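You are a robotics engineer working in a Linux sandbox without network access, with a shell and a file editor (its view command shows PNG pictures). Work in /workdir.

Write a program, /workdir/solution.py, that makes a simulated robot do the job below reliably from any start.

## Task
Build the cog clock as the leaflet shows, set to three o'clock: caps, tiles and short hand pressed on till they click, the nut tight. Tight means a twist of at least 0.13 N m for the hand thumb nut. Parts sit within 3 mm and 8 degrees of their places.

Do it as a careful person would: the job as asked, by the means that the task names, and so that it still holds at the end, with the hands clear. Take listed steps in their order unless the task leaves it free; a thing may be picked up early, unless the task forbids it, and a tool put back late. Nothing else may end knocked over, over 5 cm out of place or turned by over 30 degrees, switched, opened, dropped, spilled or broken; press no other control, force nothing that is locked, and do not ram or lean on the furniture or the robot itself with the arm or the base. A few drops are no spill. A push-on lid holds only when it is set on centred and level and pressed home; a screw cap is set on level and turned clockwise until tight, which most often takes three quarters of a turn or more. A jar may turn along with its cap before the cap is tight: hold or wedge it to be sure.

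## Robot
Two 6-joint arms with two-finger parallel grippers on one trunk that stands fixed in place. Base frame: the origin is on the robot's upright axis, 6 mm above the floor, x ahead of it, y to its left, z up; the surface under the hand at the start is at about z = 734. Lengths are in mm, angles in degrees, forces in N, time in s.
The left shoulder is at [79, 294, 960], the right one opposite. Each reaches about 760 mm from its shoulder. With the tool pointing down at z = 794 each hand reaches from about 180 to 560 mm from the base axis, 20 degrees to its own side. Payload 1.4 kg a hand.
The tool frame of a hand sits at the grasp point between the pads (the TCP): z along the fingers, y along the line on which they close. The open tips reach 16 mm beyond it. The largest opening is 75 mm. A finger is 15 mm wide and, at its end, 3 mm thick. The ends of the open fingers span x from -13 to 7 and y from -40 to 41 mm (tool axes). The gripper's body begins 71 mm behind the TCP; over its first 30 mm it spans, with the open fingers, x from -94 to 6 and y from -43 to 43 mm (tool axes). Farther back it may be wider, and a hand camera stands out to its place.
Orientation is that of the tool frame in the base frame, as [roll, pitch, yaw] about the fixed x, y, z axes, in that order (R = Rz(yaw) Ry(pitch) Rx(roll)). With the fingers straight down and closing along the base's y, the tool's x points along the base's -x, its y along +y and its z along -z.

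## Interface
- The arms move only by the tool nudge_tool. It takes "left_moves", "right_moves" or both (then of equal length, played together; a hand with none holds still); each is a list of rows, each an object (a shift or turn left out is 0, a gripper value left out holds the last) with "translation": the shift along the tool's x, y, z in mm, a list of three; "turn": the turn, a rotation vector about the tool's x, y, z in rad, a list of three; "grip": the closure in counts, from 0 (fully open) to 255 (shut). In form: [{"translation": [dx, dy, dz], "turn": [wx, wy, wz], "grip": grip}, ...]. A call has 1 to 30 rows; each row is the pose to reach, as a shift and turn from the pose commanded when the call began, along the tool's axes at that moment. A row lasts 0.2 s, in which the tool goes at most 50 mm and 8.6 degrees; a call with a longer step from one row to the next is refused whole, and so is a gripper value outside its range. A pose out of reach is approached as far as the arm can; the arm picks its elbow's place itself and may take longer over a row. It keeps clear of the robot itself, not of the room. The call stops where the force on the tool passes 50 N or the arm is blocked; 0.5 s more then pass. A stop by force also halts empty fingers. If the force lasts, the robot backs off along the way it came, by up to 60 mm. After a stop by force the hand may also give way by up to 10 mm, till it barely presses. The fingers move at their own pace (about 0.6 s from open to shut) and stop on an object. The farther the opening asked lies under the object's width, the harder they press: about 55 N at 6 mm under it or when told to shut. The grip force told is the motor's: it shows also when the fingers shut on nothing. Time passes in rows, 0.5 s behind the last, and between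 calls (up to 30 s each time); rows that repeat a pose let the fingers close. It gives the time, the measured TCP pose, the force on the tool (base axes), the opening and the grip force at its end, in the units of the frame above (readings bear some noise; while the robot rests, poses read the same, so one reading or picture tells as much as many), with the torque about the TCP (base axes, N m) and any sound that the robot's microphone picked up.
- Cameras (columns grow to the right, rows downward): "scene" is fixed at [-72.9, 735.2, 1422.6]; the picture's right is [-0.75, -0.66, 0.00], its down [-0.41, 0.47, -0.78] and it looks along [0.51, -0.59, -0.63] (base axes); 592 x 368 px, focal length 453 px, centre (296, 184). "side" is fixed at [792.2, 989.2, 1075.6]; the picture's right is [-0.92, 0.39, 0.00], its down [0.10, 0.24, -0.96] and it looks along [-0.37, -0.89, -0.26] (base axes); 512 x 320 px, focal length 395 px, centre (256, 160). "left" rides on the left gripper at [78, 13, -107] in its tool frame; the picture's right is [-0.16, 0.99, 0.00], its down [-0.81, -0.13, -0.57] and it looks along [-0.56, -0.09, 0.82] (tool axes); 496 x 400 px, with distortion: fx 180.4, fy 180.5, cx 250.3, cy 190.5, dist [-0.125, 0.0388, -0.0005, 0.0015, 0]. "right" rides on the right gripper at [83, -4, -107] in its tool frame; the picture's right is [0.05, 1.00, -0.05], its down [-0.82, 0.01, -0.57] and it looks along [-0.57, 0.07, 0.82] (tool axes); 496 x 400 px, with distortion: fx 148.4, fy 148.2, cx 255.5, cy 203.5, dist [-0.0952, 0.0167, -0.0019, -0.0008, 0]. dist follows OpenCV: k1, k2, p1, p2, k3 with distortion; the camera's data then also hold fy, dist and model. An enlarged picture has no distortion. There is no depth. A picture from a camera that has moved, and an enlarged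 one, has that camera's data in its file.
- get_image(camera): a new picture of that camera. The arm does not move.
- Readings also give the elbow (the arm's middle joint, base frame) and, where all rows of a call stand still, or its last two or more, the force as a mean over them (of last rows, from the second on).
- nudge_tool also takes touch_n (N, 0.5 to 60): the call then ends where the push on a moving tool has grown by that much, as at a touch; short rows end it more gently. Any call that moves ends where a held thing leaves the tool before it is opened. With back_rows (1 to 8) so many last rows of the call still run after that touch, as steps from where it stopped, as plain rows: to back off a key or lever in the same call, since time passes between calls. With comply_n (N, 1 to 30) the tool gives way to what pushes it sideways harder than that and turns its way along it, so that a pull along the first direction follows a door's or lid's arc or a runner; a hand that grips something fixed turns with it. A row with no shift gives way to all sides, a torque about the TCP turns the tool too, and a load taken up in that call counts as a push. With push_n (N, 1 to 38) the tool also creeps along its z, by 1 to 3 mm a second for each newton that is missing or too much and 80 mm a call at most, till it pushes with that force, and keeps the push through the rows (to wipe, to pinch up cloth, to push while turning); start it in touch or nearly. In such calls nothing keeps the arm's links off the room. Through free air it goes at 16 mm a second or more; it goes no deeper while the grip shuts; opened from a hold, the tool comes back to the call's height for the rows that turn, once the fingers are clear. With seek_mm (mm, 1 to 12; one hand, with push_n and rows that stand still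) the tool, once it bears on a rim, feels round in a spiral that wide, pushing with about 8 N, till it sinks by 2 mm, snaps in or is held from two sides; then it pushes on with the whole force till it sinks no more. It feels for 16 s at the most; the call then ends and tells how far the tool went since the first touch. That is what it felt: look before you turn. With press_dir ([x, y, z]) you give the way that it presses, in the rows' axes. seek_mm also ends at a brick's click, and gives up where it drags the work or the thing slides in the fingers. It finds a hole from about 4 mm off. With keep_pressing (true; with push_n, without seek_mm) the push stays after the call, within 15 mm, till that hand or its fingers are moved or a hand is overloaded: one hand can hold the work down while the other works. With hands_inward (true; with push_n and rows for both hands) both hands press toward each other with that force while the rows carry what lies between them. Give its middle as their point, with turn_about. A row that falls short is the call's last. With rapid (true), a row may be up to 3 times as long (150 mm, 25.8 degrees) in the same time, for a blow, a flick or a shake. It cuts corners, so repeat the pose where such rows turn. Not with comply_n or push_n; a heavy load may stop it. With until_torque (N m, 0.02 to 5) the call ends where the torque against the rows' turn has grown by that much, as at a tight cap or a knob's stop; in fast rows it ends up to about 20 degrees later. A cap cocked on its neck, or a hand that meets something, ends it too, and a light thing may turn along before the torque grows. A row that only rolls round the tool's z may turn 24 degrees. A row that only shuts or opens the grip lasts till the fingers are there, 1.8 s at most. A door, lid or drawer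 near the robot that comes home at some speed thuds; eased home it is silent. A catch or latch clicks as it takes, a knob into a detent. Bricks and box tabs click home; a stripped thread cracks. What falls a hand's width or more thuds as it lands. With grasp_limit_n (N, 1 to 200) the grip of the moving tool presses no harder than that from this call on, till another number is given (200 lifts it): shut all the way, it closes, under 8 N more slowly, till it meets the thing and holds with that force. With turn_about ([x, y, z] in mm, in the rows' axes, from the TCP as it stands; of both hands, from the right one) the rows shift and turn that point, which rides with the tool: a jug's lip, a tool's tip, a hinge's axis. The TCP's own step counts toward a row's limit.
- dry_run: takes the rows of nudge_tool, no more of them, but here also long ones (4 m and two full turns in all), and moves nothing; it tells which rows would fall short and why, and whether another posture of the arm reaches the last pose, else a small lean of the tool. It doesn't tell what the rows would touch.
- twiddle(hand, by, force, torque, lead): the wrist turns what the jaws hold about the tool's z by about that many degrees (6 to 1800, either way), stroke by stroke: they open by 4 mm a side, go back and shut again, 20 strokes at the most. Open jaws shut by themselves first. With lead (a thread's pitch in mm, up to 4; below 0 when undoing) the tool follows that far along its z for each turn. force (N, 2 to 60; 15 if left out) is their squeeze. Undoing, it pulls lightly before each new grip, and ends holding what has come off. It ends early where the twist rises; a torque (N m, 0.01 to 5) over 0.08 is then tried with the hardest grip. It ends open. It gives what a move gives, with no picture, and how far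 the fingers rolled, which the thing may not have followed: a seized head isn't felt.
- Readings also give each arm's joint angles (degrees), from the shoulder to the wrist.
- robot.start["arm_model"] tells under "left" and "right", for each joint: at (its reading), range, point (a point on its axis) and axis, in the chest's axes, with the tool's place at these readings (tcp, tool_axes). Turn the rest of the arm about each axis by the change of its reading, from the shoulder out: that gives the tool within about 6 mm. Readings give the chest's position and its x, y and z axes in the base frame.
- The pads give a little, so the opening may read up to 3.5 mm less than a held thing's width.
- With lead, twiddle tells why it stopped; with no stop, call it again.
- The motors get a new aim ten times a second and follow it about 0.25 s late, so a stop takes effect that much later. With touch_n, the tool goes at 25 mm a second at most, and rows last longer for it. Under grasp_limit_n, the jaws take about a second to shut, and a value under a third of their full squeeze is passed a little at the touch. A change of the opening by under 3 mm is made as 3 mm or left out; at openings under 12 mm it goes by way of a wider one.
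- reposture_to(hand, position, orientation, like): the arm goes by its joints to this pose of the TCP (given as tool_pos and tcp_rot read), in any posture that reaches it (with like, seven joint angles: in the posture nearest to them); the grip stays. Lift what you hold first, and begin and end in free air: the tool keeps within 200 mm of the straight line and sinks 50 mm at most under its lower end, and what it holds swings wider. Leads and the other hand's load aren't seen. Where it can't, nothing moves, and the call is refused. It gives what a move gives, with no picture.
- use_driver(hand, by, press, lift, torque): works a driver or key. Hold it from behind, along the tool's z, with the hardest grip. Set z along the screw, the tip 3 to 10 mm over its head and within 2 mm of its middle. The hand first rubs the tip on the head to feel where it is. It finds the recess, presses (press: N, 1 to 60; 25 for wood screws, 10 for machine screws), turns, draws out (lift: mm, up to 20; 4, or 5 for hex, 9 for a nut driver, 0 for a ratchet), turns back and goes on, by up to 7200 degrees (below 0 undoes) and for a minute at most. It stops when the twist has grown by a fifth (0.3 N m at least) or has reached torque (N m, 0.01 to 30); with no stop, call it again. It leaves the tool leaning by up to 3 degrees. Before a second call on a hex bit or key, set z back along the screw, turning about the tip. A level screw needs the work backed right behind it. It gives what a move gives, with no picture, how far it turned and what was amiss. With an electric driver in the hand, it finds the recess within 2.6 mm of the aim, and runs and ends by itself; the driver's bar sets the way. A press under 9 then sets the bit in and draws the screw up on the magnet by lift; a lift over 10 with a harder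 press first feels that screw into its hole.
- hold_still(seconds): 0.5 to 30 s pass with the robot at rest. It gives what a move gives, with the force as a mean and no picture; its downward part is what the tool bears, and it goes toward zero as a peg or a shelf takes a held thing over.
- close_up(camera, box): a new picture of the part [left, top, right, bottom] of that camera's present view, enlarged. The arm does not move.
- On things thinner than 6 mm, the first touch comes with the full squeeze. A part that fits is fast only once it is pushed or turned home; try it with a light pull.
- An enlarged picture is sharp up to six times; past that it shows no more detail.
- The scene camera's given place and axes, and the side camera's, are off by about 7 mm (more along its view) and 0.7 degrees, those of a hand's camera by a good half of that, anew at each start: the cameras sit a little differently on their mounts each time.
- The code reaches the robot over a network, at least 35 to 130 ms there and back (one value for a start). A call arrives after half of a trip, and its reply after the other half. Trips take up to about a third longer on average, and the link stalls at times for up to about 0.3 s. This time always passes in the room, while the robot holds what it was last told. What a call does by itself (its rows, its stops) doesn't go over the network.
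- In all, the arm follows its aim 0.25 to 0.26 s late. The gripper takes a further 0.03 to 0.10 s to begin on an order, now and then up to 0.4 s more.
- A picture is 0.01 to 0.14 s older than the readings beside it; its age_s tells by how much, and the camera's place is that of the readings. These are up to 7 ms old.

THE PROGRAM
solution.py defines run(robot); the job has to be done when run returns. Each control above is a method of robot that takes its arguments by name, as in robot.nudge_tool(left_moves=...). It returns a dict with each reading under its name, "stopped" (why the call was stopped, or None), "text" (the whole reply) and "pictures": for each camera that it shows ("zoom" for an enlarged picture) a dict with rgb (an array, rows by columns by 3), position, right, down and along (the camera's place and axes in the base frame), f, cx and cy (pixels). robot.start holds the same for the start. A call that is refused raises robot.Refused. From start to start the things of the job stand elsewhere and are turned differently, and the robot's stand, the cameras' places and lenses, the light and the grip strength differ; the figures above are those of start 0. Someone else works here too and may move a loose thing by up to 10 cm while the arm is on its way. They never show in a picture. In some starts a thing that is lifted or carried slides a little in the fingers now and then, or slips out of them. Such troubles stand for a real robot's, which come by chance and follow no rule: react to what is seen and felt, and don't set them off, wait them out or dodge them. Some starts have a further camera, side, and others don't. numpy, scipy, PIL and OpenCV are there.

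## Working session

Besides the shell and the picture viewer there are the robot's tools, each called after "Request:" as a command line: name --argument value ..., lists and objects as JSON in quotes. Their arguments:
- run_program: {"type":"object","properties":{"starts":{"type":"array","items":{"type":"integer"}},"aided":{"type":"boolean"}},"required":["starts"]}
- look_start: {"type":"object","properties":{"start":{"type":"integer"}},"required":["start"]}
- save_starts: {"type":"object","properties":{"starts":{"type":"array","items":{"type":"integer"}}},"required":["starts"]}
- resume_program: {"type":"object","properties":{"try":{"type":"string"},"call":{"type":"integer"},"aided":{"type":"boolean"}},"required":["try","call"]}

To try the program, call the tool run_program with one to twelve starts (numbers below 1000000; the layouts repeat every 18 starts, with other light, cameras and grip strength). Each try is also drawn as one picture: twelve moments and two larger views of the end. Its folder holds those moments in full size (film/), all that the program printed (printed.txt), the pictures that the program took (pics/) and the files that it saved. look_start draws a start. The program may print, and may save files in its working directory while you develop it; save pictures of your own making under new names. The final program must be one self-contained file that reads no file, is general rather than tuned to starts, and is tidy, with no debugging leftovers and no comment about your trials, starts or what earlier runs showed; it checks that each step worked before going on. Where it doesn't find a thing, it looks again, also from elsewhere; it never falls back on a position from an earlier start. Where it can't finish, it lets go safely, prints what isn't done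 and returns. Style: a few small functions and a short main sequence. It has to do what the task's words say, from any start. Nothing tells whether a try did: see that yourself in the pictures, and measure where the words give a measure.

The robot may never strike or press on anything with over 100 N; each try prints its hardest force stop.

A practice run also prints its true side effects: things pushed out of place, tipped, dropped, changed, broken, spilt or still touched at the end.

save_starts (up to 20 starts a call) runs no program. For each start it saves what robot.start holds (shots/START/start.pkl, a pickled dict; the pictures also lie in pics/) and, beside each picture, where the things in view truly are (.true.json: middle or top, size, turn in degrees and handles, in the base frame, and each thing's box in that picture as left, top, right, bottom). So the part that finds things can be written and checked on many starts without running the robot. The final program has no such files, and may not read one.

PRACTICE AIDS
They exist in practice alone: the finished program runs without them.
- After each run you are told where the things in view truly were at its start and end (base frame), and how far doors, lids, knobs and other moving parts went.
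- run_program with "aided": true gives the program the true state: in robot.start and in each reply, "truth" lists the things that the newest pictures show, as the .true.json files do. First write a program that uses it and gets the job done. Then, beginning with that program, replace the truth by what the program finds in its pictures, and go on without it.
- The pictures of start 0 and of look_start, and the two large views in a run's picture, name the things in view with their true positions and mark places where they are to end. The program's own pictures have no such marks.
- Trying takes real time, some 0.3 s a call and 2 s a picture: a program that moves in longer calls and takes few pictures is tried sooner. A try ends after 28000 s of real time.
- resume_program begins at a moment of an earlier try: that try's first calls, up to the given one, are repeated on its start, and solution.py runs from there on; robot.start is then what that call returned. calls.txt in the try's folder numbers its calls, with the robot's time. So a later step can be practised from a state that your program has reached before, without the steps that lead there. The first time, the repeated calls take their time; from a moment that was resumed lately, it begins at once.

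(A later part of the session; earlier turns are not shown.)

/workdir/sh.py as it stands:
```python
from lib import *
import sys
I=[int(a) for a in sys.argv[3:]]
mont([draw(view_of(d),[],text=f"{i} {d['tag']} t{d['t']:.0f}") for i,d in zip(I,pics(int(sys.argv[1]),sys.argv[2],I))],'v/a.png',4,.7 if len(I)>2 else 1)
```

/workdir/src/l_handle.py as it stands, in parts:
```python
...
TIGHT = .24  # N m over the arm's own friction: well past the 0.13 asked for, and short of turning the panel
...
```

Request:
run_program --starts '[1,3,5,7,9]'

```text
start 1: the program ran to its end; ended at 968 s after 644 calls; force stops 0; side effects: none; picture: runs/019_start1/film.png
truly, at the start (base frame, mm): copper cog wheel middle [555.0, 480.0, 750.0], turned 67.0 degrees; silver cog wheel middle [358.0, 378.0, 750.0], turned -29.0 degrees; teal cog wheel middle [702.0, 428.0, 740.0], turned 158.0 degrees; gold cog wheel middle [320.0, 505.0, 750.0], turned 158.0 degrees; red cog wheel middle [417.0, 476.0, 750.0], turned 46.0 degrees; blue cog wheel middle [483.0, 378.0, 750.0], turned 83.0 degrees; long clock hand middle [632.0, 18.0, 749.0], turned -45.0 degrees; arbor cap middle [471.0, 7.0, 750.0], turned -25.0 degrees; arbor cap middle [601.0, -196.0, 750.0], turned -141.0 degrees; arbor cap middle [477.0, -93.0, 750.0], turned 132.0 degrees; number twelve tile middle [404.0, -194.0, 749.0], turned -70.0 degrees; number three tile middle [371.0, -112.0, 749.0], turned -18.0 degrees; number six tile middle [526.0, -6.0, 749.0], turned 125.0 degrees; number nine tile middle [490.0, -159.0, 749.0], turned 141.0 degrees; short clock hand middle [336.0, -33.0, 738.0], turned -87.0 degrees; hand thumb nut middle [347.0, 122.0, 749.0], turned 161.0 degrees
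truly, at the end (base frame, mm): copper cog wheel middle [511.0, 208.0, 777.0], turned 30.0 degrees; silver cog wheel middle [519.0, 129.0, 777.0], turned -67.0 degrees; teal cog wheel middle [446.0, 162.0, 777.0], turned 139.0 degrees; gold cog wheel middle [538.0, 170.0, 789.0], turned 102.0 degrees; red cog wheel middle [466.0, 204.0, 789.0], turned 6.0 degrees; blue cog wheel middle [473.0, 124.0, 789.0], turned 49.0 degrees; long clock hand middle [632.0, 18.0, 749.0], turned -45.0 degrees; arbor cap middle [465.0, 204.0, 800.0], turned -65.0 degrees; arbor cap middle [473.0, 124.0, 800.0], turned 151.0 degrees; number twelve tile middle [583.0, 175.0, 776.0], turned -85.0 degrees; number three tile middle [500.0, 76.0, 776.0], turned -94.0 degrees; number six tile middle [401.0, 158.0, 777.0], turned -85.0 degrees; number nine tile middle [484.0, 257.0, 776.0], turned -85.0 degrees; short clock hand middle [339.0, -33.0, 738.0], turned -87.0 degrees; hand thumb nut middle [347.0, 122.0, 749.0], turned 161.0 degrees; clock panel middle [502.0, 167.0, 788.0], turned -85.0 degrees

start 3: the program ran to its end; ended at 996 s after 721 calls; force stops 0; side effects: none; picture: runs/019_start3/film.png
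truly, at the start (base frame, mm): copper cog wheel middle [438.0, 325.0, 754.0], turned 136.0 degrees; silver cog wheel middle [294.0, 285.0, 754.0], turned -150.0 degrees; teal cog wheel middle [603.0, 313.0, 751.0], turned 140.0 degrees; gold cog wheel middle [349.0, 363.0, 754.0], turned -172.0 degrees; red cog wheel middle [279.0, 415.0, 754.0], turned 87.0 degrees; blue cog wheel middle [505.0, 454.0, 754.0], turned -122.0 degrees; long clock hand middle [625.0, 91.0, 742.0], turned -78.0 degrees; arbor cap middle [300.0, -101.0, 754.0], turned 22.0 degrees; arbor cap middle [276.0, 79.0, 743.0], turned 24.0 degrees; arbor cap middle [322.0, -165.0, 754.0], turned 63.0 degrees; number twelve tile middle [439.0, -250.0, 748.0], turned 118.0 degrees; number three tile middle [326.0, -215.0, 753.0], turned 33.0 degrees; number six tile middle [310.0, -69.0, 753.0], turned 83.0 degrees; number nine tile middle [272.0, 28.0, 743.0], turned 11.0 degrees; short clock hand middle [411.0, -69.0, 753.0], turned -102.0 degrees; hand thumb nut middle [467.0, -136.0, 753.0], turned -20.0 degrees
truly, at the end (base frame, mm): copper cog wheel middle [478.0, 122.0, 781.0], turned 8.0 degrees; silver cog wheel middle [401.0, 143.0, 781.0], turned 105.0 degrees; teal cog wheel middle [457.0, 200.0, 781.0], turned 3.0 degrees; gold cog wheel middle [433.0, 110.0, 793.0], turned 51.0 degrees; red cog wheel middle [490.0, 167.0, 793.0], turned -99.0 degrees; blue cog wheel middle [413.0, 188.0, 793.0], turned 87.0 degrees; long clock hand middle [436.0, 124.0, 824.0], turned -107.0 degrees; arbor cap middle [490.0, 167.0, 804.0], turned -47.0 degrees; arbor cap middle [433.0, 111.0, 804.0], turned 180.0 degrees; arbor cap middle [413.0, 188.0, 804.0], turned -13.0 degrees; number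 twelve tile middle [421.0, 68.0, 779.0], turned 164.0 degrees; number three tile middle [358.0, 180.0, 779.0], turned 165.0 degrees; number six tile middle [470.0, 242.0, 779.0], turned 164.0 degrees; number nine tile middle [533.0, 131.0, 779.0], turned 164.0 degrees; short clock hand middle [426.0, 160.0, 816.0], turned 165.0 degrees; hand thumb nut middle [445.0, 155.0, 832.0], turned -115.0 degrees

start 5: the program ran to its end; ended at 845 s after 571 calls; force stops 0; side effects: none; picture: runs/019_start5/film.png
truly, at the start (base frame, mm): copper cog wheel middle [253.0, 161.0, 760.0], turned 84.0 degrees; silver cog wheel middle [457.0, 330.0, 764.0], turned -25.0 degrees; teal cog wheel middle [615.0, 230.0, 753.0], turned -37.0 degrees; gold cog wheel middle [265.0, 232.0, 761.0], turned -6.0 degrees; red cog wheel middle [318.0, 299.0, 764.0], turned -94.0 degrees; blue cog wheel middle [439.0, 215.0, 764.0], turned -19.0 degrees; long clock hand middle [555.0, -276.0, 759.0], turned 6.0 degrees; arbor cap middle [303.0, -324.0, 764.0], turned -131.0 degrees; arbor cap middle [255.0, -162.0, 764.0], turned -170.0 degrees; arbor cap middle [345.0, -339.0, 764.0], turned -2.0 degrees; number twelve tile middle [218.0, -358.0, 756.0], turned 109.0 degrees; number three tile middle [307.0, -249.0, 763.0], turned 180.0 degrees; number six tile middle [263.0, -210.0, 763.0], turned 95.0 degrees; number nine tile middle [336.0, -279.0, 763.0], turned 174.0 degrees; short clock hand middle [352.0, -166.0, 763.0], turned -5.0 degrees; hand thumb nut middle [254.0, -289.0, 763.0], turned -8.0 degrees
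truly, at the end (base frame, mm): copper cog wheel middle [435.0, 21.0, 791.0], turned -173.0 degrees; silver cog wheel middle [428.0, -58.0, 791.0], turned -69.0 degrees; teal cog wheel middle [363.0, -12.0, 791.0], turned -72.0 degrees; gold cog wheel middle [455.0, -20.0, 803.0], turned -71.0 degrees; red cog wheel middle [389.0, 26.0, 803.0], turned -148.0 degrees; blue cog wheel middle [382.0, -54.0, 803.0], turned -47.0 degrees; long clock hand middle [556.0, -276.0, 759.0], turned 6.0 degrees; arbor cap middle [382.0, -54.0, 814.0], turned -83.0 degrees; arbor cap middle [455.0, -20.0, 814.0], turned 168.0 degrees; arbor cap middle [389.0, 26.0, 814.0], turned 42.0 degrees; number twelve tile middle [278.0, -130.0, 767.0], turned -11.0 degrees; number three tile middle [400.0, -107.0, 790.0], turned -95.0 degrees; number six tile middle [318.0, -8.0, 790.0], turned -95.0 degrees; number nine tile middle [417.0, 75.0, 790.0], turned -94.0 degrees; short clock hand middle [352.0, -166.0, 763.0], turned -5.0 degrees; hand thumb nut middle [254.0, -289.0, 763.0], turned -8.0 degrees

start 7: the program ran to its end; ended at 946 s after 703 calls; force stops 0; side effects: none; picture: runs/019_start7/film.png
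truly, at the start (base frame, mm): copper cog wheel middle [235.0, 265.0, 761.0], turned -108.0 degrees; silver cog wheel middle [375.0, 286.0, 761.0], turned 164.0 degrees; teal cog wheel middle [442.0, 445.0, 761.0], turned -84.0 degrees; gold cog wheel middle [486.0, 293.0, 761.0], turned 132.0 degrees; red cog wheel middle [215.0, 358.0, 761.0], turned 94.0 degrees; blue cog wheel middle [336.0, 436.0, 761.0], turned 55.0 degrees; long clock hand middle [507.0, -121.0, 759.0], turned -140.0 degrees; arbor cap middle [414.0, -297.0, 750.0], turned 163.0 degrees; arbor cap middle [255.0, 13.0, 760.0], turned -59.0 degrees; arbor cap middle [258.0, -106.0, 750.0], turned 91.0 degrees; number twelve tile middle [296.0, -222.0, 760.0], turned 86.0 degrees; number three tile middle [431.0, -246.0, 760.0], turned -14.0 degrees; number six tile middle [319.0, -278.0, 760.0], turned 147.0 degrees; number nine tile middle [356.0, -135.0, 760.0], turned 156.0 degrees; short clock hand middle [297.0, -142.0, 759.0], turned -6.0 degrees; hand thumb nut middle [397.0, -127.0, 760.0], turned -145.0 degrees
truly, at the end (base frame, mm): copper cog wheel middle [423.0, 152.0, 788.0], turned -61.0 degrees; silver cog wheel middle [431.0, 70.0, 788.0], turned 132.0 degrees; teal cog wheel middle [356.0, 104.0, 788.0], turned -144.0 degrees; gold cog wheel middle [450.0, 113.0, 801.0], turned 107.0 degrees; red cog wheel middle [375.0, 147.0, 801.0], turned 66.0 degrees; blue cog wheel middle [383.0, 65.0, 801.0], turned -6.0 degrees; long clock hand middle [436.0, 112.0, 833.0], turned 4.0 degrees; arbor cap middle [383.0, 66.0, 812.0], turned -109.0 degrees; arbor cap middle [450.0, 113.0, 812.0], turned -29.0 degrees; arbor cap middle [375.0, 148.0, 812.0], turned -132.0 degrees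; number twelve tile middle [496.0, 117.0, 787.0], turned -85.0 degrees; number three tile middle [412.0, 16.0, 787.0], turned -84.0 degrees; number six tile middle [310.0, 100.0, 787.0], turned -85.0 degrees; number nine tile middle [394.0, 202.0, 787.0], turned -85.0 degrees; short clock hand middle [404.0, 88.0, 824.0], turned -86.0 degrees; hand thumb nut middle [403.0, 109.0, 841.0], turned 47.0 degrees

start 9: the program ran to its end; ended at 1153 s after 824 calls; force stops 0; side effects: none; picture: runs/019_start9/film.png
truly, at the start (base frame, mm): copper cog wheel middle [246.0, 302.0, 754.0], turned 107.0 degrees; silver cog wheel middle [468.0, 410.0, 756.0], turned -18.0 degrees; teal cog wheel middle [581.0, 270.0, 752.0], turned -52.0 degrees; gold cog wheel middle [314.0, 369.0, 756.0], turned 89.0 degrees; red cog wheel middle [400.0, 249.0, 756.0], turned 109.0 degrees; blue cog wheel middle [450.0, 324.0, 756.0], turned -69.0 degrees; long clock hand middle [595.0, -153.0, 754.0], turned 24.0 degrees; arbor cap middle [303.0, 43.0, 756.0], turned -107.0 degrees; arbor cap middle [365.0, -56.0, 756.0], turned 81.0 degrees; number twelve tile middle [400.0, -269.0, 755.0], turned -36.0 degrees; number three tile middle [292.0, -8.0, 755.0], turned -105.0 degrees; number six tile middle [427.0, -308.0, 751.0], turned 83.0 degrees; number nine tile middle [339.0, -269.0, 755.0], turned 104.0 degrees; short clock hand middle [458.0, -87.0, 755.0], turned 51.0 degrees; hand thumb nut middle [368.0, -135.0, 755.0], turned 143.0 degrees; clock panel middle [445.0, 74.0, 795.0], turned -85.0 degrees
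truly, at the end (base frame, mm): copper cog wheel middle [457.0, 122.0, 784.0], turned 153.0 degrees; silver cog wheel middle [461.0, 40.0, 784.0], turned -62.0 degrees; teal cog wheel middle [387.0, 77.0, 784.0], turned -81.0 degrees; gold cog wheel middle [483.0, 82.0, 796.0], turned 16.0 degrees; red cog wheel middle [409.0, 120.0, 796.0], turned 83.0 degrees; blue cog wheel middle [414.0, 37.0, 796.0], turned -109.0 degrees; long clock hand middle [469.0, 81.0, 829.0], turned 1.0 degrees; arbor cap middle [413.0, 37.0, 808.0], turned 131.0 degrees; arbor cap middle [483.0, 83.0, 808.0], turned 10.0 degrees; arbor cap middle [409.0, 120.0, 808.0], turned 96.0 degrees; number twelve tile middle [529.0, 85.0, 782.0], turned -87.0 degrees; number three tile middle [440.0, -14.0, 782.0], turned -87.0 degrees; number six tile middle [341.0, 74.0, 782.0], turned -86.0 degrees; number nine tile middle [430.0, 174.0, 782.0], turned -87.0 degrees; short clock hand middle [436.0, 59.0, 820.0], turned -87.0 degrees; hand thumb nut middle [435.0, 80.0, 837.0], turned 130.0 degrees
```

```bash
cd /workdir && cat > lg.sh <<'E'
#!/bin/bash
# lg.sh run : anomalies only
for d in /workdir/runs/$(printf %03d $1)_start*; do echo "== ${d##*_}"; grep -E "Trying|Not done|No click|NO CLICK|search|TIGHT|END|Error|withdraw|missing|   ! " $d/log.txt | grep -v "heard: snap$" | cut -c1-${2:-170}; done
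E
chmod +x lg.sh; ./lg.sh 19 330
```

```text
== start1
 156 c107 p70 surveyed [-378. -161.  379.  138.] missing []
 565 c402 p184   press 5 NO CLICK
 581 c416 p187   press 5 NO CLICK
 596 c429 p188   press 5 NO CLICK
 612 c442 p189   press 5 NO CLICK
 613 c443 p189 No click was heard from the tile VI.
 638 c462 p195   press 5 NO CLICK
 727 c526 p211 Trying again: the short hand is not in the fingers.
 727 c526 p211  search short hand [344.8 -22.1 743.4]
 753 c539 p214 Trying again: the short hand is not in the fingers.
 753 c539 p214  search short hand [351.9 -16.5 742.4]
 779 c552 p217 Trying again: the short hand is not in the fingers.
 779 c552 p217  search short hand [350.5 -20.  742.9]
 805 c565 p220 Trying again: the short hand is not in the fingers.
 805 c565 p220  search short hand [350.  -20.  742.5]
 831 c578 p223 Trying again: the short hand is not in the fingers.
 831 c578 p223  search short hand [352.4 -21.1 743.8]
 857 c591 p226 Trying again: the short hand is not in the fingers.
 857 c591 p226  search short hand [352.6 -19.3 742.6]
 884 c604 p229 Trying again: the short hand is not in the fingers.
 884 c604 p229  search short hand [351.3 -19.1 742.9]
 910 c617 p232 Trying again: the short hand is not in the fingers.
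 910 c617 p232  search short hand [352.8 -19.5 742.9]
 937 c630 p235 Trying again: the short hand is not in the fingers.
 937 c630 p235  search short hand [351.4 -17.2 743. ]
 963 c643 p238 Trying again: the short hand is not in the fingers.
 963 c643 p238 Not done: the short hand could not be put on. The nut is not tight; still to be put on: short hand, long hand, nut.
 968 c644 p238 END real 1382 s, in calls 1269, cpu 94 panel moved [-1.2  2.1 -0. ]
== start3
 150 c114 p79 surveyed [-359. -164.  360.  150.] missing ['teal cog', 'tile XII']
 150 c114 p79  search teal cog None
 992 c720 p294 TIGHT 72 6 4 7 0 3 4 6 5 6 4 3 10 2 4 7 7 4 4 4 3 3 1 2 6 5 6 5 7 8 5 8 5 7 4 5 7 7 7 4 7 4 5 4 1 6 9 5 7 4 6 5 9 5 5 1 5 6 7 4 4 6 7 2 8 7 7 6 29 27 24 17 35
 996 c721 p294 END real 1562 s, in calls 1417, cpu 126 panel moved [-28.5  -2.8  -4.6]
== start5
 169 c109 p72 surveyed [-358. -154.  359.  141.] missing ['tile XII']
 380 c258 p142   press 5 NO CLICK
 399 c274 p145   press 5 NO CLICK
 495 c347 p170   press 5 NO CLICK
 582 c413 p193  search tile XII None
 608 c429 p198  search tile XII [ 277.2 -120.2  771.3]
 644 c446 p203  search tile XII [336.  136.6 770.6]
 682 c465 p208  search tile XII [ 278.2 -122.   769.8]
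 703 c478 p212  search tile XII [ 446.  -290.8  771.6]
 728 c494 p216  search tile XII [ 277.5 -123.   770.9]
 751 c510 p220  search tile XII [ 277.2 -120.6  769.8]
 774 c525 p224  search tile XII [ 414.5 -169.4  771.3]
 800 c542 p229  search tile XII [ 414.4 -169.4  770.8]
 819 c556 p233  search tile XII [ 413.6 -169.7  771.2]
 833 c566 p237 Not done: the tile XII could not be put on. The nut is not tight; still to be put on: tile XII, short hand, long hand, nut.
 845 c571 p237 END real 1157 s, in calls 1024, cpu 114 panel moved [-0.7 -1.4  0.1]
== start7
 147 c113 p78 surveyed [-367. -160.  367.  148.] missing []
 943 c702 p260 TIGHT 74 5 6 2 6 6 11 1 7 1 8 4 3 6 8 4 7 8 6 5 3 4 4 5 6 0 5 2 3 0 7 5 4 2 2 6 7 8 8 4 11 5 10 2 5 7 3 6 5 8 3 4 3 7 4 2 4 2 5 4 5 3 3 3 2 8 6 9 6 5 5 2 7 15 37
 946 c703 p260 END real 1473 s, in calls 1357, cpu 96 panel moved [-14.7  -0.3  -0.7]
== start9
 150 c120 p85 surveyed [-372. -160.  372.  149.] missing ['tile VI']
 496 c374 p189  search tile VI None
1149 c823 p283 TIGHT 104 7 8 6 6 9 9 8 9 8 5 10 8 8 10 9 6 10 8 9 7 4 6 9 4 6 8 8 3 8 4 3 7 9 7 7 7 7 4 7 7 11 6 7 7 10 4 7 7 9 10 8 7 8 6 7 7 4 6 6 6 4 5 8 6 9 9 8 9 9 7 10 6 9 5 14 25 18 21 13 14 26 28 18 21 30 20 27 28 19 32 23 11 30 25 17 13 12 15 18 25 13 20 24 33
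1153 c824 p283 END real 1829 s, in calls 1689, cpu 120 panel moved [-6.8  0.7 -0.9]
```

```bash
cd /workdir && sed -n '/PART cap at 4/,/c539/p' runs/019_start1/log.txt | cut -c1-130
```

```text
 342 c249 p136 PART cap at 4
 342 c249 p136  plan left lean 25/25 j4 54 direct cost 4.9
 346 c251 p137   id cap at 4 [485. -94.] z+2.3 tilt 0 ( cap at 4 0.53 cap at 4 0.53 )
 351 c255 p137   creep [-2.3  0.6  1.5] 3 [ 0.6  0.1 -1.2] F [-3.8  2.5  1.7]
 353 c258 p138   held 0.39 0.39 open 13.8 [-0.3 -0.  -0.3 -0.1 -0.1 -0. ]
 353 c258 p138   seatcost 0.8 j4 100
 357 c260 p139   held 0.21 0.23 open 13.8 [ 0.1 -0.  -0.1  0.1  0.2 -0. ]
 357 c261 p140   seat 0.23 0.37 [-2.6 -0.6 13.8  0.7  0.3  0.1] F [ 0.1 -0.6  1.8]
 361 c263 p141   held 0.24 0.25 open 13.8 [ 0.1  0.1 -0.1 -0.2 -0.1  0.1]
 361 c264 p142   seat 0.25 0.35 [-1.5 -2.3  6.6 -0.3 -0.2  0.1] F [-1.2  0.1 14.4]
 365 c267 p144   seat 0.35 0.34 [ 0.4  0.5  1.3 -0.6  0.2  0.1] F [ 2.2 -1.2  7.1]
 369 c270 p144    ! nudge_tool heard: snap
 370 c271 p144   press 3 clicked
 372 c275 p146   confirm 0.45 [ 0.1  0.  -0.1] tilt 0 
 372 c275 p146 PART cap at 8
 372 c275 p146  plan right lean 20/20 j4 51 STAGED cost 0.5
 382 c278 p147   id cap at 8 [ 602. -196.] z-6.3 tilt 1 ( cap at 8 0.51 cap at 8 0.51 )
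 385 c280 p147   creep [-0.5 -2.1  1.6] 1 [ 0.4 -0.4 -0.6] F [-9.7 -3.1  1.6]
 387 c283 p148   held 0.39 0.39 open 13.2 [-0.2  0.1 -0.3  0.2  0.  -0. ]
 387 c283 p148   seatcost inf j4 14
 396 c287 p148  set down cap at 8 [386.   33.9 751.1]
 396 c287 p148  plan left lean 10/10 j4 91 direct cost 0.1
 406 c290 p149   id cap at 8 [390.  28.] z-0.8 tilt 1 ( cap at 8 0.52 cap at 8 0.52 )
 409 c292 p149   creep [-0.6  1.6  0.9] 1 [ 0.6  0.3 -0.6] F [-3.9  3.5  2.1]
 411 c295 p150   held 0.29 0.26 open 13.5 [-0.3 -0.  -0.3  0.5 -0.7 -0.1]
 411 c295 p150   seatcost 0.1 j4 87
 415 c298 p152   seat 0.30 0.46 [-1.7 -1.2 15.7 -0.1 -0.2 -0.7] F [ 0.1 -0.6  2.7]
 418 c301 p154   seat 0.32 0.48 [ 0.2 -0.1  0.7 -0.4 -0.7 -0.3] F [1.3 0.  2.4]
 423 c304 p154    ! nudge_tool heard: snap
 424 c305 p154   press 3 clicked
 426 c309 p156   confirm 0.45 [ 0.   0.1 -0.4] tilt 1 
 426 c309 p156 PART cap at 12
 426 c309 p156  plan left lean 10/10 j4 49 direct cost 0.3
 430 c311 p157   id cap at 12 [477.   7.] z-0.1 tilt 1 ( cap at 12 0.55 cap at 12 0.54 )
 435 c315 p157   creep [-1.2 -0.8  2.9] 3 [ 0.7 -0.9 -1.1] F [ 6.5 -5.6  3.2]
 437 c318 p158   held 0.29 0.24 open 13.8 [-0.2 -0.  -0.3  0.1 -0.1 -0. ]
 437 c318 p158   seatcost 0.1 j4 54
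 440 c321 p160   seat 0.32 0.49 [-1.4  2.  11.3  0.4  0.1  0.5] F [ 6.1 -1.6  0.4]
 444 c323 p161   held 0.26 0.28 open 13.8 [ 0.   0.  -0.1  0.  -0.6  0. ]
 444 c324 p162   seat 0.28 0.47 [ 0.3 -0.3  1.9 -0.1 -0.9  0. ] F [-2.9  1.1  0.6]
 449 c327 p162    ! nudge_tool heard: snap
 450 c328 p162   press 3 clicked
 452 c332 p164   confirm 0.45 [ 0.  -0.   0.1] tilt 1 
 452 c332 p164 PART tile IX
 452 c332 p164  plan right lean 10/10 j4 79 STAGED cost 1.3
 461 c335 p165   id tile IX [ 491. -159.] z-4.5 tilt 0 ( tile IX 0.58 tile IX 0.58 )
 465 c337 p165   creep [ 0.1 -0.9  1.4] 1 [-0.4 -0.1 -0.8] F [-2.1 -1.1  2.1]
 467 c340 p166   held 0.61 open 24.0 [ 0.   0.1  0.1 -0.1  0.8 -0.1]
 467 c340 p166   seatcost inf j4 14
 475 c344 p166  set down tile IX [387.   33.3 751.8]
 475 c344 p166  plan left lean 5/5 j4 85 direct cost 0.2
 485 c347 p167   id tile IX [390.  30.] z-0.1 tilt 1 ( tile IX 0.63 tile IX 0.63 )
 489 c350 p167   creep [-0.9  0.7  2.3] 2 [ 0.4 -0.8 -0.4] F [-4.7  3.1  0.5]
 491 c353 p168   held 0.59 open 24.0 [-0.1 -0.  -0.1  0.2 -0.1  0.1]
 491 c353 p168   seatcost 0.6 j4 78
 496 c356 p170   seat 0.63 0.44 [ 2.6 -1.5 17.5 -0.1 -0.3 -0.5] F [-2.5  0.9  3.2]
 500 c359 p172   seat 0.64 0.45 [-0.3 -0.2  1.4  0.   0.5 -0.2] F [-5.5  0.8  2.7]
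 504 c362 p172    ! nudge_tool heard: snap
 505 c363 p172   press 3 clicked
 507 c367 p174   confirm 0.69 [-0.  -0.1 -0.2] tilt 0 yaw -0.1
 507 c367 p174 PART tile VI
 507 c367 p174  plan right lean 20/20 j4 48 STAGED cost 0.7
 516 c370 p175   id tile VI [528.  -6.] z-3.0 tilt 0 ( tile VI 0.60 tile VI 0.60 )
 520 c372 p175   creep [-0.9  0.7  2.2] 1 [-0.5 -0.1 -0.7] F [0.6 0.  2. ]
 522 c375 p176   held 0.62 open 21.3 [-0.7  0.1 -0.7 -0.2  0.8 -0.1]
 522 c375 p176   seatcost inf j4 14
 529 c379 p176  set down tile VI [388.6  12.6 750. ]
 529 c379 p176  plan left lean 10/10 j4 85 direct cost 0.3
 539 c382 p177   id tile VI [394.   7.] z+0.0 tilt 1 ( tile VI 0.61 tile VI 0.61 )
 542 c384 p177   creep [-0.5  0.1  2. ] 1 [-0.2  0.3 -0.5] F [-3.   2.4  2.6]
 545 c387 p178   held 0.57 open 21.3 [ 0.3 -0.   0.1 -0.1 -0.   0.1]
 545 c387 p178   seatcost 0.1 j4 105
 550 c390 p180   seat 0.55 0.47 [ 1.5 -3.4 16.2 -0.1 -0.  -0.9] F [0.3 0.  1.2]
 553 c393 p182   seat 0.55 0.46 [-1.3 -2.   4.9 -0.4  0.4 -0.2] F [ 1.2  0.  12.1]
 557 c396 p184   seat 0.57 0.44 [-0.1  0.2  0.7 -0.   0.3 -0.1] F [-2.8  1.5  3.4]
 565 c402 p184   press 5 NO CLICK
 567 c406 p186   confirm 0.66 [-0.  -0.6  1. ] tilt 0 yaw -0.0
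 574 c410 p187   creep [-0.4  0.4  1.4] 1 [-0.6  0.2  0.1] F [-0.2  1.1  2.6]
 581 c416 p187   press 5 NO CLICK
 589 c423 p188   creep [-2.3  0.4  0.6] 3 [ 1.5 -0.6  0.1] F [0.5 0.1 1.4]
 596 c429 p188   press 5 NO CLICK
 605 c436 p189   creep [-1.4  0.3  1.2] 3 [-0.5  0.  -1.5] F [ 2.5 -1.9 -0.9]
 612 c442 p189   press 5 NO CLICK
 613 c443 p189 No click was heard from the tile VI.
 613 c443 p189 PART tile III
 613 c443 p189  plan left lean 15/14 j4 56 direct cost 0.6
 617 c445 p190   id tile III [ 378. -114.] z+1.8 tilt 1 ( tile III 0.61 tile III 0.61 )
 620 c447 p190   creep [-1.5 -0.9  1.5] 1 [0.  0.2 0.5] F [-1.1 -0.4  2. ]
 623 c450 p191   held 0.60 open 15.9 [-0.5 -0.  -0.4 -0.  -0.2  0.4]
 623 c450 p191   seatcost 0.4 j4 61
 626 c453 p193   seat 0.61 0.48 [-2.5 -0.5 11.2  0.   1.2  0.7] F [ 3.7 -1.8 -0.4]
 630 c456 p195   seat 0.62 0.47 [-0.2 -0.1  1.2  0.1  0.4  0.3] F [-7.3  4.3  0.8]
 638 c462 p195   press 5 NO CLICK
 640 c466 p197   confirm 0.64 [-0.1 -0.2  1.2] tilt 1 yaw -8.6
 650 c472 p198   creep [-3.4  0.1 -1.2] 3 [ 2.  -1.   1.2] F [-7.1  3.8  0.1]
 653 c475 p198    ! nudge_tool heard: snap
 654 c476 p198   press 3 clicked
 656 c477 p198 PART tile XII
 656 c477 p198  plan right lean 10/10 j4 111 STAGED cost 0.3
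 664 c480 p199   id tile XII [ 404. -195.] z-4.3 tilt 0 ( tile XII 0.59 tile XII 0.59 )
 669 c484 p199   creep [-1.8 -0.2  0.7] 3 [-0.8 -0.3 -1.5] F [4.3 1.3 1.4]
 671 c487 p200   held 0.64 open 27.0 [-0.7  0.  -0.4 -0.1  0.5  0. ]
 671 c487 p200   seatcost inf j4 14
 679 c491 p200  set down tile XII [451.1 -18.  750.7]
 679 c491 p200  plan left lean 20/20 j4 72 direct cost 0.5
 689 c494 p201   id tile XII [456. -18.] z+0.6 tilt 1 ( tile XII 0.53 tile XII 0.53 )
 694 c498 p201   creep [-2.4 -1.4  2.8] 3 [ 0.3 -0.4 -0.5] F [ 0.7 -0.8  0.9]
 696 c501 p202   held 0.52 open 26.7 [-0.4  0.  -0.1 -0.2 -0.   0. ]
 696 c501 p202   seatcost 0.5 j4 54
 700 c504 p204   seat 0.57 0.45 [-0.2 -0.1 16.7 -0.4  0.6  0.7] F [-3.7  1.4  2. ]
 704 c507 p206   seat 0.48 0.46 [ 2.3 -0.3  5.5  0.2 -0.2  0. ] F [-1.4 -0.6  8.3]
 708 c510 p208   seat 0.31 0.45 [-0.3  0.6  0.8 -0.1  0.1  0.1] F [ 4.7 -2.4  4.2]
 712 c513 p208    ! nudge_tool heard: snap
 713 c514 p208   press 3 clicked
 715 c518 p210   confirm 0.48 [0.2 0.1 0.6] tilt 1 yaw 0.0
 715 c518 p210 PART short hand
 715 c518 p210  plan left lean 15/15 j4 100 direct cost 17.4
 720 c520 p211   id short hand [341. -17.] z-11.4 tilt 1 ( short hand 0.56 short hand 0.56 )
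 724 c524 p211   creep [-1.1  1.5  7.3] 3 [-1.2  2.7  4.5] F [-6.5  4.2 30.6]
 727 c526 p211   held open 0.0 [0. 0. 0. 0. 0. 0.]
 727 c526 p211 Trying again: the short hand is not in the fingers.
 727 c526 p211  search short hand [344.8 -22.1 743.4]
 736 c530 p213   id short hand [341. -13.] z-15.5 tilt 0 ( short hand 0.64 long hand 0.25 )
 736 c530 p213  plan left lean 10/10 j4 92 direct cost 21.6
 746 c533 p214   id short hand [344. -17.] z-11.6 tilt 0 ( short hand 0.58 short hand 0.58 )
 751 c537 p214   creep [-3.2  2.   7.8] 3 [-3.2  2.3  6.3] F [-5.5  1.8 27.2]
 753 c539 p214   held open 0.0 [0. 0. 0. 0. 0. 0.]
```

View /workdir/runs/019_start7/film.png

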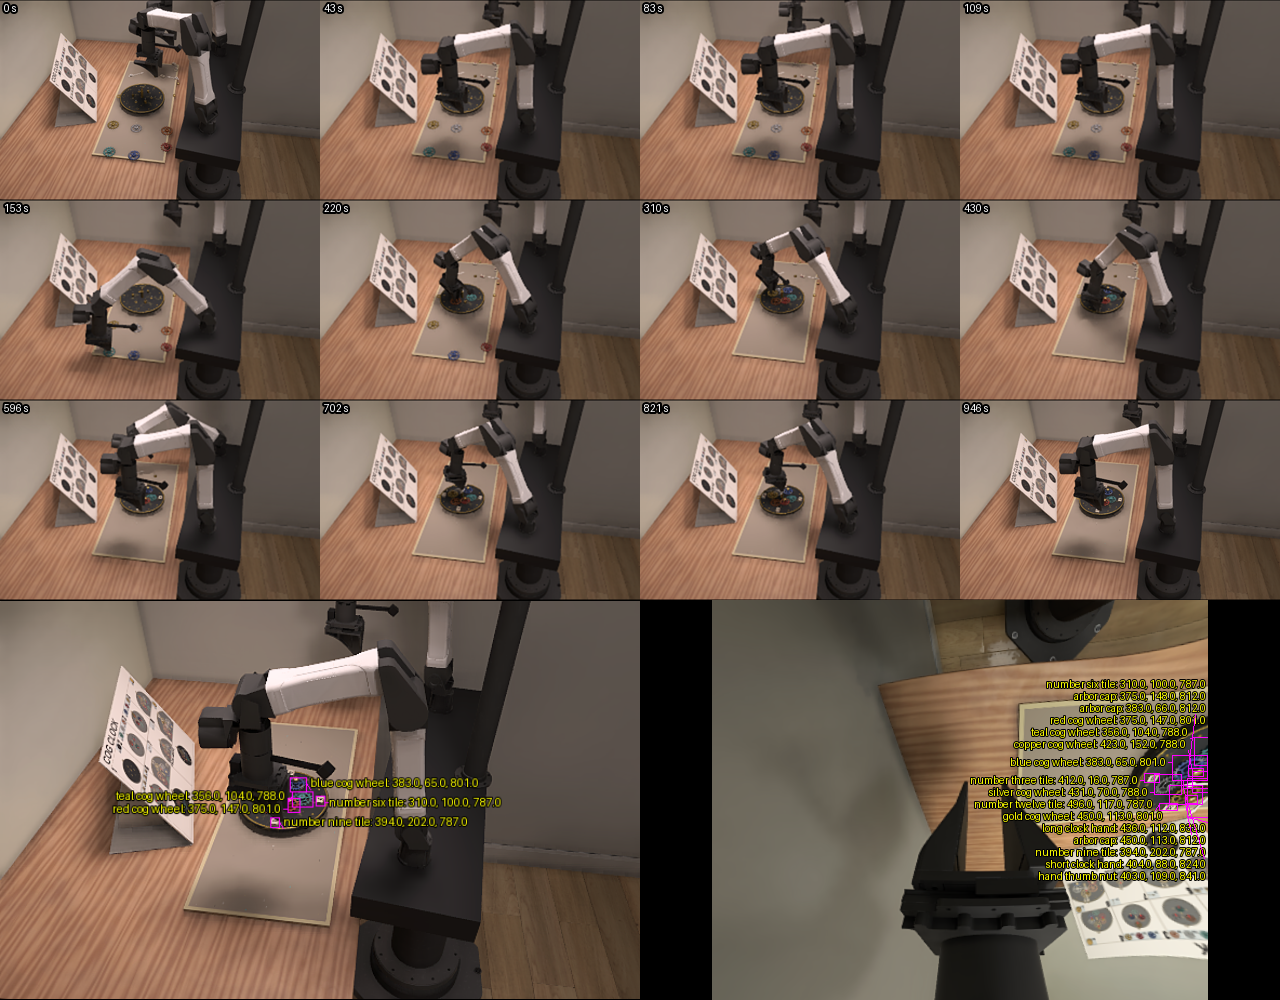

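```bash
cd /workdir && sed -n '398,399p' runs/019_start1/calls.txt | cut -c1-400; ls runs/019_start1; for s in 3 5 7 9; do echo == $s; grep -E "PART (cap|tile|short|long|nut)|press|confirm" runs/019_start$s/log.txt | sed -n '/PART/,$p' | cut -d' ' -f5- | tr -s ' ' | tr '\n' ' ' | sed 's/PART/\n/g'; echo; done; python sh.py 19 1 183 185 187 194 196 211 213 214
```

```text
398 560.0 s nudge_tool
399 561.2 s nudge_tool
D.pkl
S.pkl
calls.txt
film
film.png
log.txt
pics
printed.txt
solution.py
== 3

 cap at 4  press 3 clicked  confirm 0.51 [-0. -0.2 -0.2] tilt 1  
 cap at 8  press 3 clicked  confirm 0.47 [ 0.4 0.4 -0. ] tilt 1  
 cap at 12  press 3 clicked  confirm 0.40 [ 0.4 -0.3 -0.8] tilt 1  
 tile IX  press 3 clicked  confirm 0.70 [-0. -0.3 -0.2] tilt 0 yaw 0.3 
 tile VI  press 1 clicked  confirm 0.67 [-0.1 -0.2 0. ] tilt 0 yaw -0.3 
 tile III  press 2 clicked  confirm 0.65 [ 0. -0.2 -0.1] tilt 0 yaw 0.3 
 tile XII  press 3 clicked  confirm 0.54 [0.1 0. 0.2] tilt 0 yaw 0.0 
 short hand  press 1 clicked  confirm 0.34 [-0.1 0. -0.7] tilt 1 yaw 0.6 
 long hand  confirm 0.37 [0.1 0.7 0.7] tilt 7 yaw 2.7 
 nut  confirm 0.46 [ 0.1 -0.4 4. ] tilt 0  
== 5

 cap at 4  press 5 NO CLICK  confirm 0.53 [-0.4 0. 0.7] tilt 0   press 5 NO CLICK  press 1 clicked 
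 cap at 8  press 1 clicked  confirm 0.52 [-0.3 0.2 -0.3] tilt 1  
 cap at 12  press 1 clicked  confirm 0.47 [-0.3 0.3 -0.5] tilt 1  
 tile IX  press 5 NO CLICK  confirm 0.63 [ 0.6 -0. 1.4] tilt 0 yaw 0.2  press 5 clicked 
 tile VI  press 2 clicked  confirm 0.68 [ 0.8 -0.4 0.2] tilt 0 yaw 0.2 
 tile III  press 2 clicked  confirm 0.65 [-0.3 0. -0.6] tilt 1 yaw -0.1 
 tile XII 
== 7

 cap at 4  press 2 clicked  confirm 0.47 [-0.8 0.7 0. ] tilt 1  
 cap at 8  press 2 clicked  confirm 0.47 [ 0.1 -0. -0.4] tilt 1  
 cap at 12  press 2 clicked  confirm 0.48 [ 0.2 -0.1 -0.7] tilt 2  
 tile IX  press 2 clicked  confirm 0.67 [-0. -0.2 -0.6] tilt 0 yaw -0.1 
 tile VI  press 2 clicked  confirm 0.66 [ 0.5 -0.3 0.3] tilt 0 yaw -0.5 
 tile III  press 3 clicked  confirm 0.70 [ 0.2 -0.3 -0.2] tilt 0 yaw 0.2 
 tile XII  press 2 clicked  confirm 0.57 [-0.2 -0.4 0.1] tilt 0 yaw -0.1 
 short hand  press 2 clicked  confirm 0.45 [ 0.6 0.2 -0.2] tilt 1 yaw -0.3 
 long hand  confirm 0.41 [ 1.2 -0.1 -0.2] tilt 8 yaw 1.1 
 nut  confirm 0.45 [-0.1 -0.4 4.7] tilt 0  
== 9

 cap at 4  press 3 clicked  confirm 0.52 [ 0.1 -0. -0.6] tilt 0  
 cap at 8  press 3 clicked  confirm 0.46 [ 0.4 0.1 -0.2] tilt 0  
 cap at 12  press 3 clicked  confirm 0.52 [-0. -0.1 -0.1] tilt 1  
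 tile IX  press 3 clicked  confirm 0.71 [ 0.2 0. -0.2] tilt 0 yaw -0.5 
 tile VI  press 2 clicked  confirm 0.69 [-0.2 -0.4 0.4] tilt 0 yaw 0.0 
 tile III  press 3 clicked  confirm 0.68 [-0.4 -0.1 0.4] tilt 0 yaw 0.1 
 tile XII  press 3 clicked  confirm 0.55 [ 0.1 -0.4 0.4] tilt 0 yaw -0.7 
 short hand  press 2 clicked  confirm 0.40 [-0.3 -0.5 -0.4] tilt 0 yaw -0.7 
 long hand  confirm 0.34 [ 0.1 -0.3 0.8] tilt 9 yaw -0.4 
 nut  confirm 0.42 [-0.5 -0.4 4.8] tilt 0  
```

View /workdir/v/a.png

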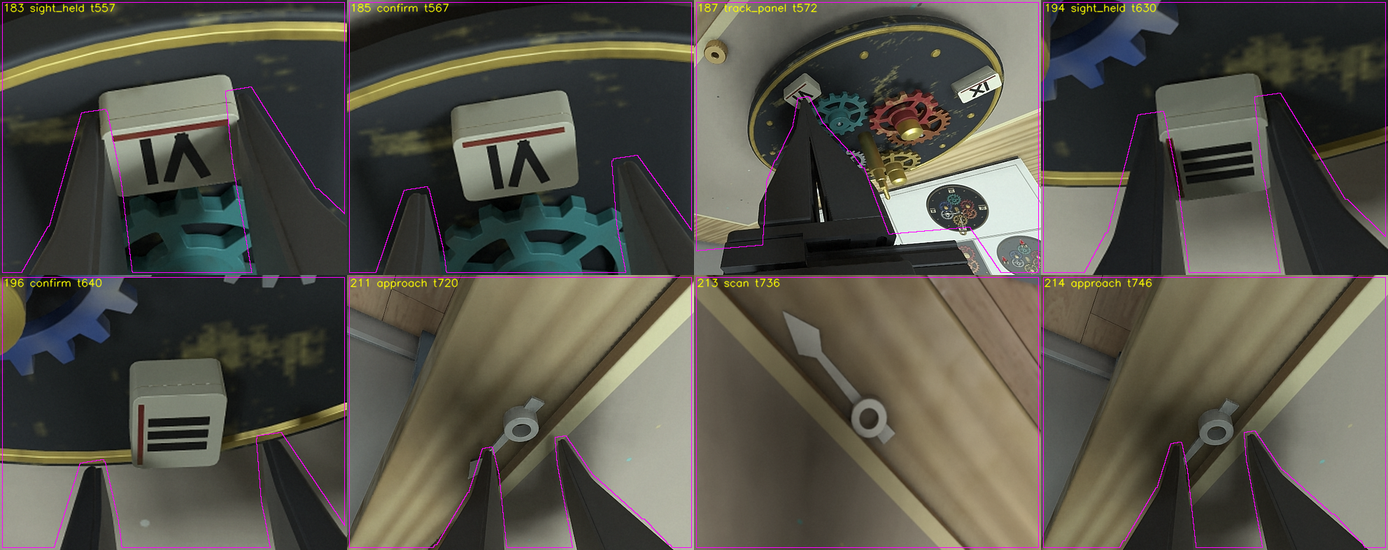

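```bash
cd /workdir && cp -r src src_019 && sed -n '/PART tile XII/,$p' runs/019_start5/log.txt | grep -v "  no " | cut -c1-130 | head -48; echo; sed -n '/PART tile VI/,/PART tile III/p' runs/019_start9/log.txt | grep -v "  no " | cut -c1-130; sed -n '/PART long/,$p' runs/019_start3/log.txt | cut -c1-120 | head -70
```

```text
 582 c413 p193 PART tile XII
 582 c413 p193  search tile XII None
 586 c417 p196   id tile XII [ 222. -354.] z-12.9 tilt 88 ( tile XII 0.45 tile XII 0.17 )
 586 c417 p196  plan right lean 105/17 j4 137 STAGED cost 1.7
 593 c419 p197   id tile XII [ 222. -351.] z-12.8 tilt 89 ( tile XII 0.37 tile XII 0.37 )
 597 c422 p197   creep [-1.9 -0.3  2.2] 2 [ 0.2  0.1 -0.9] F [-1.8 -0.5  0.4]
 600 c425 p198   held 0.50 open 26.9 [-0.1 -0.2  0.  -0.2 -0.1 -0.2]
 600 c425 p198   seatcost inf j4 82
 608 c429 p198  set down tile XII [ 277.2 -120.2  771.3]
 608 c429 p198  search tile XII [ 277.2 -120.2  771.3]
 612 c432 p200   id tile XII [ 278. -126.] z+3.7 tilt 86 ( tile XII 0.34 tile XII 0.09 )
 612 c432 p200  plan right lean 105/19 j4 138 STAGED cost 0.7
 618 c434 p201   id tile XII [ 277. -115.] z-2.3 tilt 90 ( tile XII 0.57 tile XII 0.44 )
 618 c434 p201  plan left lean 105/15 j4 79 STAGED cost 0.2
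 630 c437 p202   id tile XII [ 278. -119.] z+1.9 tilt 89 ( tile XII 0.51 tile XII 0.26 )
 632 c439 p202   creep [0.9 3.3 1. ] 1 [ 0.5 -0.1 -0.7] F [-3.4  6.1 -0.1]
 635 c442 p203   held 0.52 open 26.9 [0.6 0.2 0.4 0.8 0.5 0.9]
 635 c442 p203   seatcost inf j4 104
 644 c446 p203  set down tile XII [336.  136.6 770.6]
 644 c446 p203  search tile XII [336.  136.6 770.6]
 648 c449 p205   id tile XII [341. 139.] z-7.1 tilt 96 ( tile XII 0.47 tile XII 0.10 )
 648 c449 p205  plan left lean 105/10 j4 101 STAGED cost 1.2
 654 c451 p206   id tile XII [330. 136.] z-2.1 tilt 91 ( tile XII 0.36 short hand 0.18 )
 654 c451 p206  plan right lean 105/14 j4 54 STAGED cost 0.3
 665 c454 p207   id tile XII [335. 137.] z+1.6 tilt 90 ( tile XII 0.43 tile XII 0.43 )
 670 c458 p207   creep [-1.8 -0.5  3. ] 3 [-2.4 -2.9 -4.7] F [ 5.2  8.2 -1.4]
 673 c461 p208   held 0.57 open 26.9 [-0.4  0.2 -0.5  0.1  1.2 -0.1]
 673 c461 p208   seatcost inf j4 14
 682 c465 p208  set down tile XII [ 278.2 -122.   769.8]
 682 c465 p208  search tile XII [ 278.2 -122.   769.8]
 685 c468 p210   id tile XII [ 279. -128.] z-4.9 tilt 84 ( tile XII 0.51 tile XII 0.13 )
 685 c468 p210  plan right lean 105/21 j4 143 STAGED cost 0.7
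 690 c470 p211   id tile XII [ 278. -127.] z-2.2 tilt 90 ( tile XII 0.52 short hand 0.20 )
 692 c471 p211   creep [-0.5  0.   0.7] 0 [-0.5  0.   0.7] F [-0.5  0.1  2.5]
 694 c474 p212   held 0.58 open 26.9 [ 0.5 -0.1  0.4 -0.2  0.6 -0.1]
 694 c474 p212   seatcost inf j4 104
 703 c478 p212  set down tile XII [ 446.  -290.8  771.6]
 703 c478 p212  search tile XII [ 446.  -290.8  771.6]
 706 c481 p214   id tile XII [ 442. -292.] z-2.8 tilt 90 ( tile XII 0.50 tile XII 0.20 )
 706 c481 p214  plan right lean 105/15 j4 109 STAGED cost 0.2
 711 c483 p215   id tile XII [ 442. -293.] z-2.8 tilt 90 ( tile XII 0.41 tile XII 0.41 )
 717 c487 p215   creep [-2.   0.5  1.6] 3 [ 1.1 -0.2 -0.5] F [1.2 0.8 1.3]
 719 c490 p216   held 0.55 open 26.9 [ 0.2 -0.2  0.4  0.5  0.1 -0.3]
 719 c490 p216   seatcost inf j4 14
 728 c494 p216  set down tile XII [ 277.5 -123.   770.9]
 728 c494 p216  search tile XII [ 277.5 -123.   770.9]
 731 c497 p218   id tile XII [ 278. -129.] z-5.0 tilt 90 ( tile XII 0.38 tile XII 0.15 )
 731 c497 p218  plan right lean 105/15 j4 138 STAGED cost 0.4

 496 c374 p189 PART tile VI
 496 c374 p189  search tile VI None
 502 c380 p193   id tile VI [ 423. -300.] z-11.8 tilt 42 ( tile VI 0.56 tile III 0.19 )
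 502 c380 p193  plan right lean 35/7 j4 110 STAGED cost 0.7
 512 c382 p194   id tile VI [ 424. -300.] z-13.8 tilt 42 ( tile VI 0.57 tile XII 0.30 )
 516 c385 p194   creep [-1.8 -1.   1.2] 2 [ 0.6 -0.2 -0.5] F [-4.2  0.   0.7]
 518 c388 p195   held 0.59 open 16.4 [-1.3 -0.1 -0.9 -0.3 -0.  -0.4]
 518 c388 p195   seatcost inf j4 115
 528 c392 p195  set down tile VI [ 339.  -251.1  759. ]
 528 c392 p195  plan right lean 10/10 j4 131 direct cost 0.1
 533 c394 p196   id tile VI [ 341. -250.] z-2.1 tilt 0 ( tile VI 0.56 tile VI 0.56 )
 536 c396 p196   creep [-1.2  1.1  0.5] 1 [-0.   0.2  0.1] F [-1.6 -0.6  2. ]
 538 c399 p197   held 0.62 open 22.1 [ 0.7 -0.1  0.8  0.1  0.3 -0.2]
 538 c399 p197   seatcost 0.3 j4 73
 543 c402 p199   seat 0.52 0.45 [-1.5 -1.5 16.1 -0.4 -0.   0.8] F [0.5 0.1 1. ]
 546 c405 p201   seat 0.54 0.44 [ 0.3 -0.4  1.6 -0.2 -0.2  0.4] F [-5.5 -6.1  3.4]
 549 c407 p201    ! nudge_tool heard: snap
 550 c408 p201   press 2 clicked
 552 c412 p203   confirm 0.69 [-0.2 -0.4  0.4] tilt 0 yaw 0.0
 552 c412 p203 PART tile III
 675 c507 p255 PART long hand
 675 c507 p255  plan left lean 30/31 j4 51 direct cost 2.7
 679 c509 p256   id long hand [627. 123.] z-11.5 tilt 0 ( long hand 0.47 long hand 0.47 )
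 682 c511 p256   creep [-0.4  1.8  2.3] 1 [-0.6  0.3 -0.3] F [-5.8  1.   2.8]
 684 c514 p257   held 0.40 0.42 open 15.4 [ 0.  -0.2  0.   0.1 -0.   0.1]
 684 c514 p257   seatcost 1.6 j4 92
 689 c517 p259   seat 0.41 0.39 [-1.2  0.2 22.8 -0.3  1.4 -0.1] F [ 1.3 -1.5  2.2]
 693 c520 p261   seat 0.42 0.40 [-0.1  1.   9.3  0.2  0.  -0.6] F [-3.9  2.5  0.4]
 697 c523 p263   seat 0.38 0.40 [ 0.7  1.1  4.7  0.2 -0.2 -0. ] F [ 0.5 -0.9  1.5]
 702 c526 p265   seat 0.36 0.40 [ 1.   0.6  2.   0.1 -0.3 -0.3] F [-3.4  1.5  1.8]
 705 c530 p267   confirm 0.37 [0.1 0.7 0.7] tilt 7 yaw 2.7
 705 c530 p267 PART nut
 705 c530 p267  plan right lean 30/30 j4 114 direct cost 1.3
 714 c533 p268   id nut [ 476. -135.] z-3.5 tilt 0 ( nut 0.53 nut 0.53 )
 714 c533 p268  plan right lean 30/30 j4 110 direct cost 1.6
 716 c535 p269   id nut [ 476. -135.] z-3.2 tilt 1 ( nut 0.54 nut 0.54 )
 719 c537 p269   creep [-1.8 -1.9  0.1] 1 [ 0.6  0.2 -0.7] F [-3.8 -1.3  2.5]
 721 c540 p270   held 0.46 open 14.6 [ 0.  -0.2  0.1  0.4  0.4 -0.2]
 721 c540 p270   seatcost 1.4 j4 54
 725 c543 p272   seat 0.47 0.33 [-2.3 -0.4 17.7 -0.2  0.1  0.2] F [-0.7 -0.8  2. ]
 730 c546 p274   seat 0.40 0.35 [-0.2 -0.1  4.1 -0.1  0.2  0.1] F [1.9 1.9 6.7]
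 733 c550 p276   confirm 0.46 [ 0.1 -0.4  4. ] tilt 0 
 747 c556 p277   creep [-1.8  0.   2.6] 2 [ 0.  -0.7 -0.3] F [-6.1  2.   0.7]
 760 c565 p278   creep [-0.6 -1.5 -2. ] 1 [-0.2  0.6 -0.3] F [ 0.1 -0.6 -2.7]
 774 c574 p279   creep [-1.5 -1.1  0.1] 1 [-0.5  0.2 -0. ] F [-1.5  0.5 -1.9]
 788 c583 p280   creep [-0.7 -1.6 -0.3] 1 [-0.1 -0.8 -0.2] F [-2.4  0.8 -2.1]
 802 c592 p281   creep [ 0.4 -1.6 -0.3] 1 [-0.5 -0.6 -0.3] F [ 6.2 -3.9  0.1]
 815 c601 p282   creep [-1.5 -1.3 -1.3] 1 [ 0.7 -0.1 -0.3] F [-1.2 -0.5 -1.3]
 829 c610 p283   creep [-0.4 -1.6 -0.9] 1 [-0.1 -0.1 -0.7] F [ 0.8 -1.7 -1.5]
 843 c619 p284   creep [-0.2 -0.9 -0.6] 1 [-0.4 -0.5 -0.5] F [-0.8 -0.7 -1.5]
 856 c628 p285   creep [-0.7 -2.2 -1.2] 1 [ 0.5  0.4 -0.1] F [ 4.8 -2.3 -0.8]
 870 c637 p286   creep [ 0.8 -1.5 -0.8] 1 [-0.4 -0.4 -0.6] F [ 6.3 -3.2 -0.7]
 884 c646 p287   creep [-0.2 -1.7 -0.3] 1 [ 0.3  0.1 -0.2] F [ 4.1 -2.2 -1. ]
 897 c655 p288   creep [ 0.2 -1.6 -0.8] 1 [-0.4  0.2 -0.2] F [ 4.9 -2.3 -1.2]
 912 c665 p289   creep [ 0.1 -1.4 -1. ] 2 [0.1 0.5 0.6] F [ 5.2 -3.2 -1. ]
 926 c675 p290   creep [-0.2 -1.4 -1.5] 2 [0.5 0.2 0.5] F [ 6.  -1.8 -1.6]
 940 c684 p291   creep [-0.9 -1.2 -1.3] 1 [ 0.1 -0.1 -0.8] F [ 0.9 -1.4 -2.2]
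 953 c693 p292   creep [ 0.4 -1.6 -0.4] 1 [ 0.3 -0.2  0. ] F [ 6.1 -2.6 -0.5]
 967 c702 p293   creep [ 0.5 -1.9 -0.8] 1 [ 0.5 -0.1 -0.3] F [ 5.4 -2.5 -0.2]
 982 c712 p294   creep [ 0.4 -2.1 -0.4] 2 [-0.1  0.4  0.2] F [ 0.1  0.  -3.5]
 992 c720 p294 TIGHT 72 6 4 7 0 3 4 6 5 6 4 3 10 2 4 7 7 4 4 4 3 3 1 2 6 5 6 5 7 8 5 8 5 7 4 5 7 7 7 4 7 4 5 4 1 6 9 5 7
 996 c721 p294 END real 1562 s, in calls 1417, cpu 126 panel moved [-28.5  -2.8  -4.6]
```

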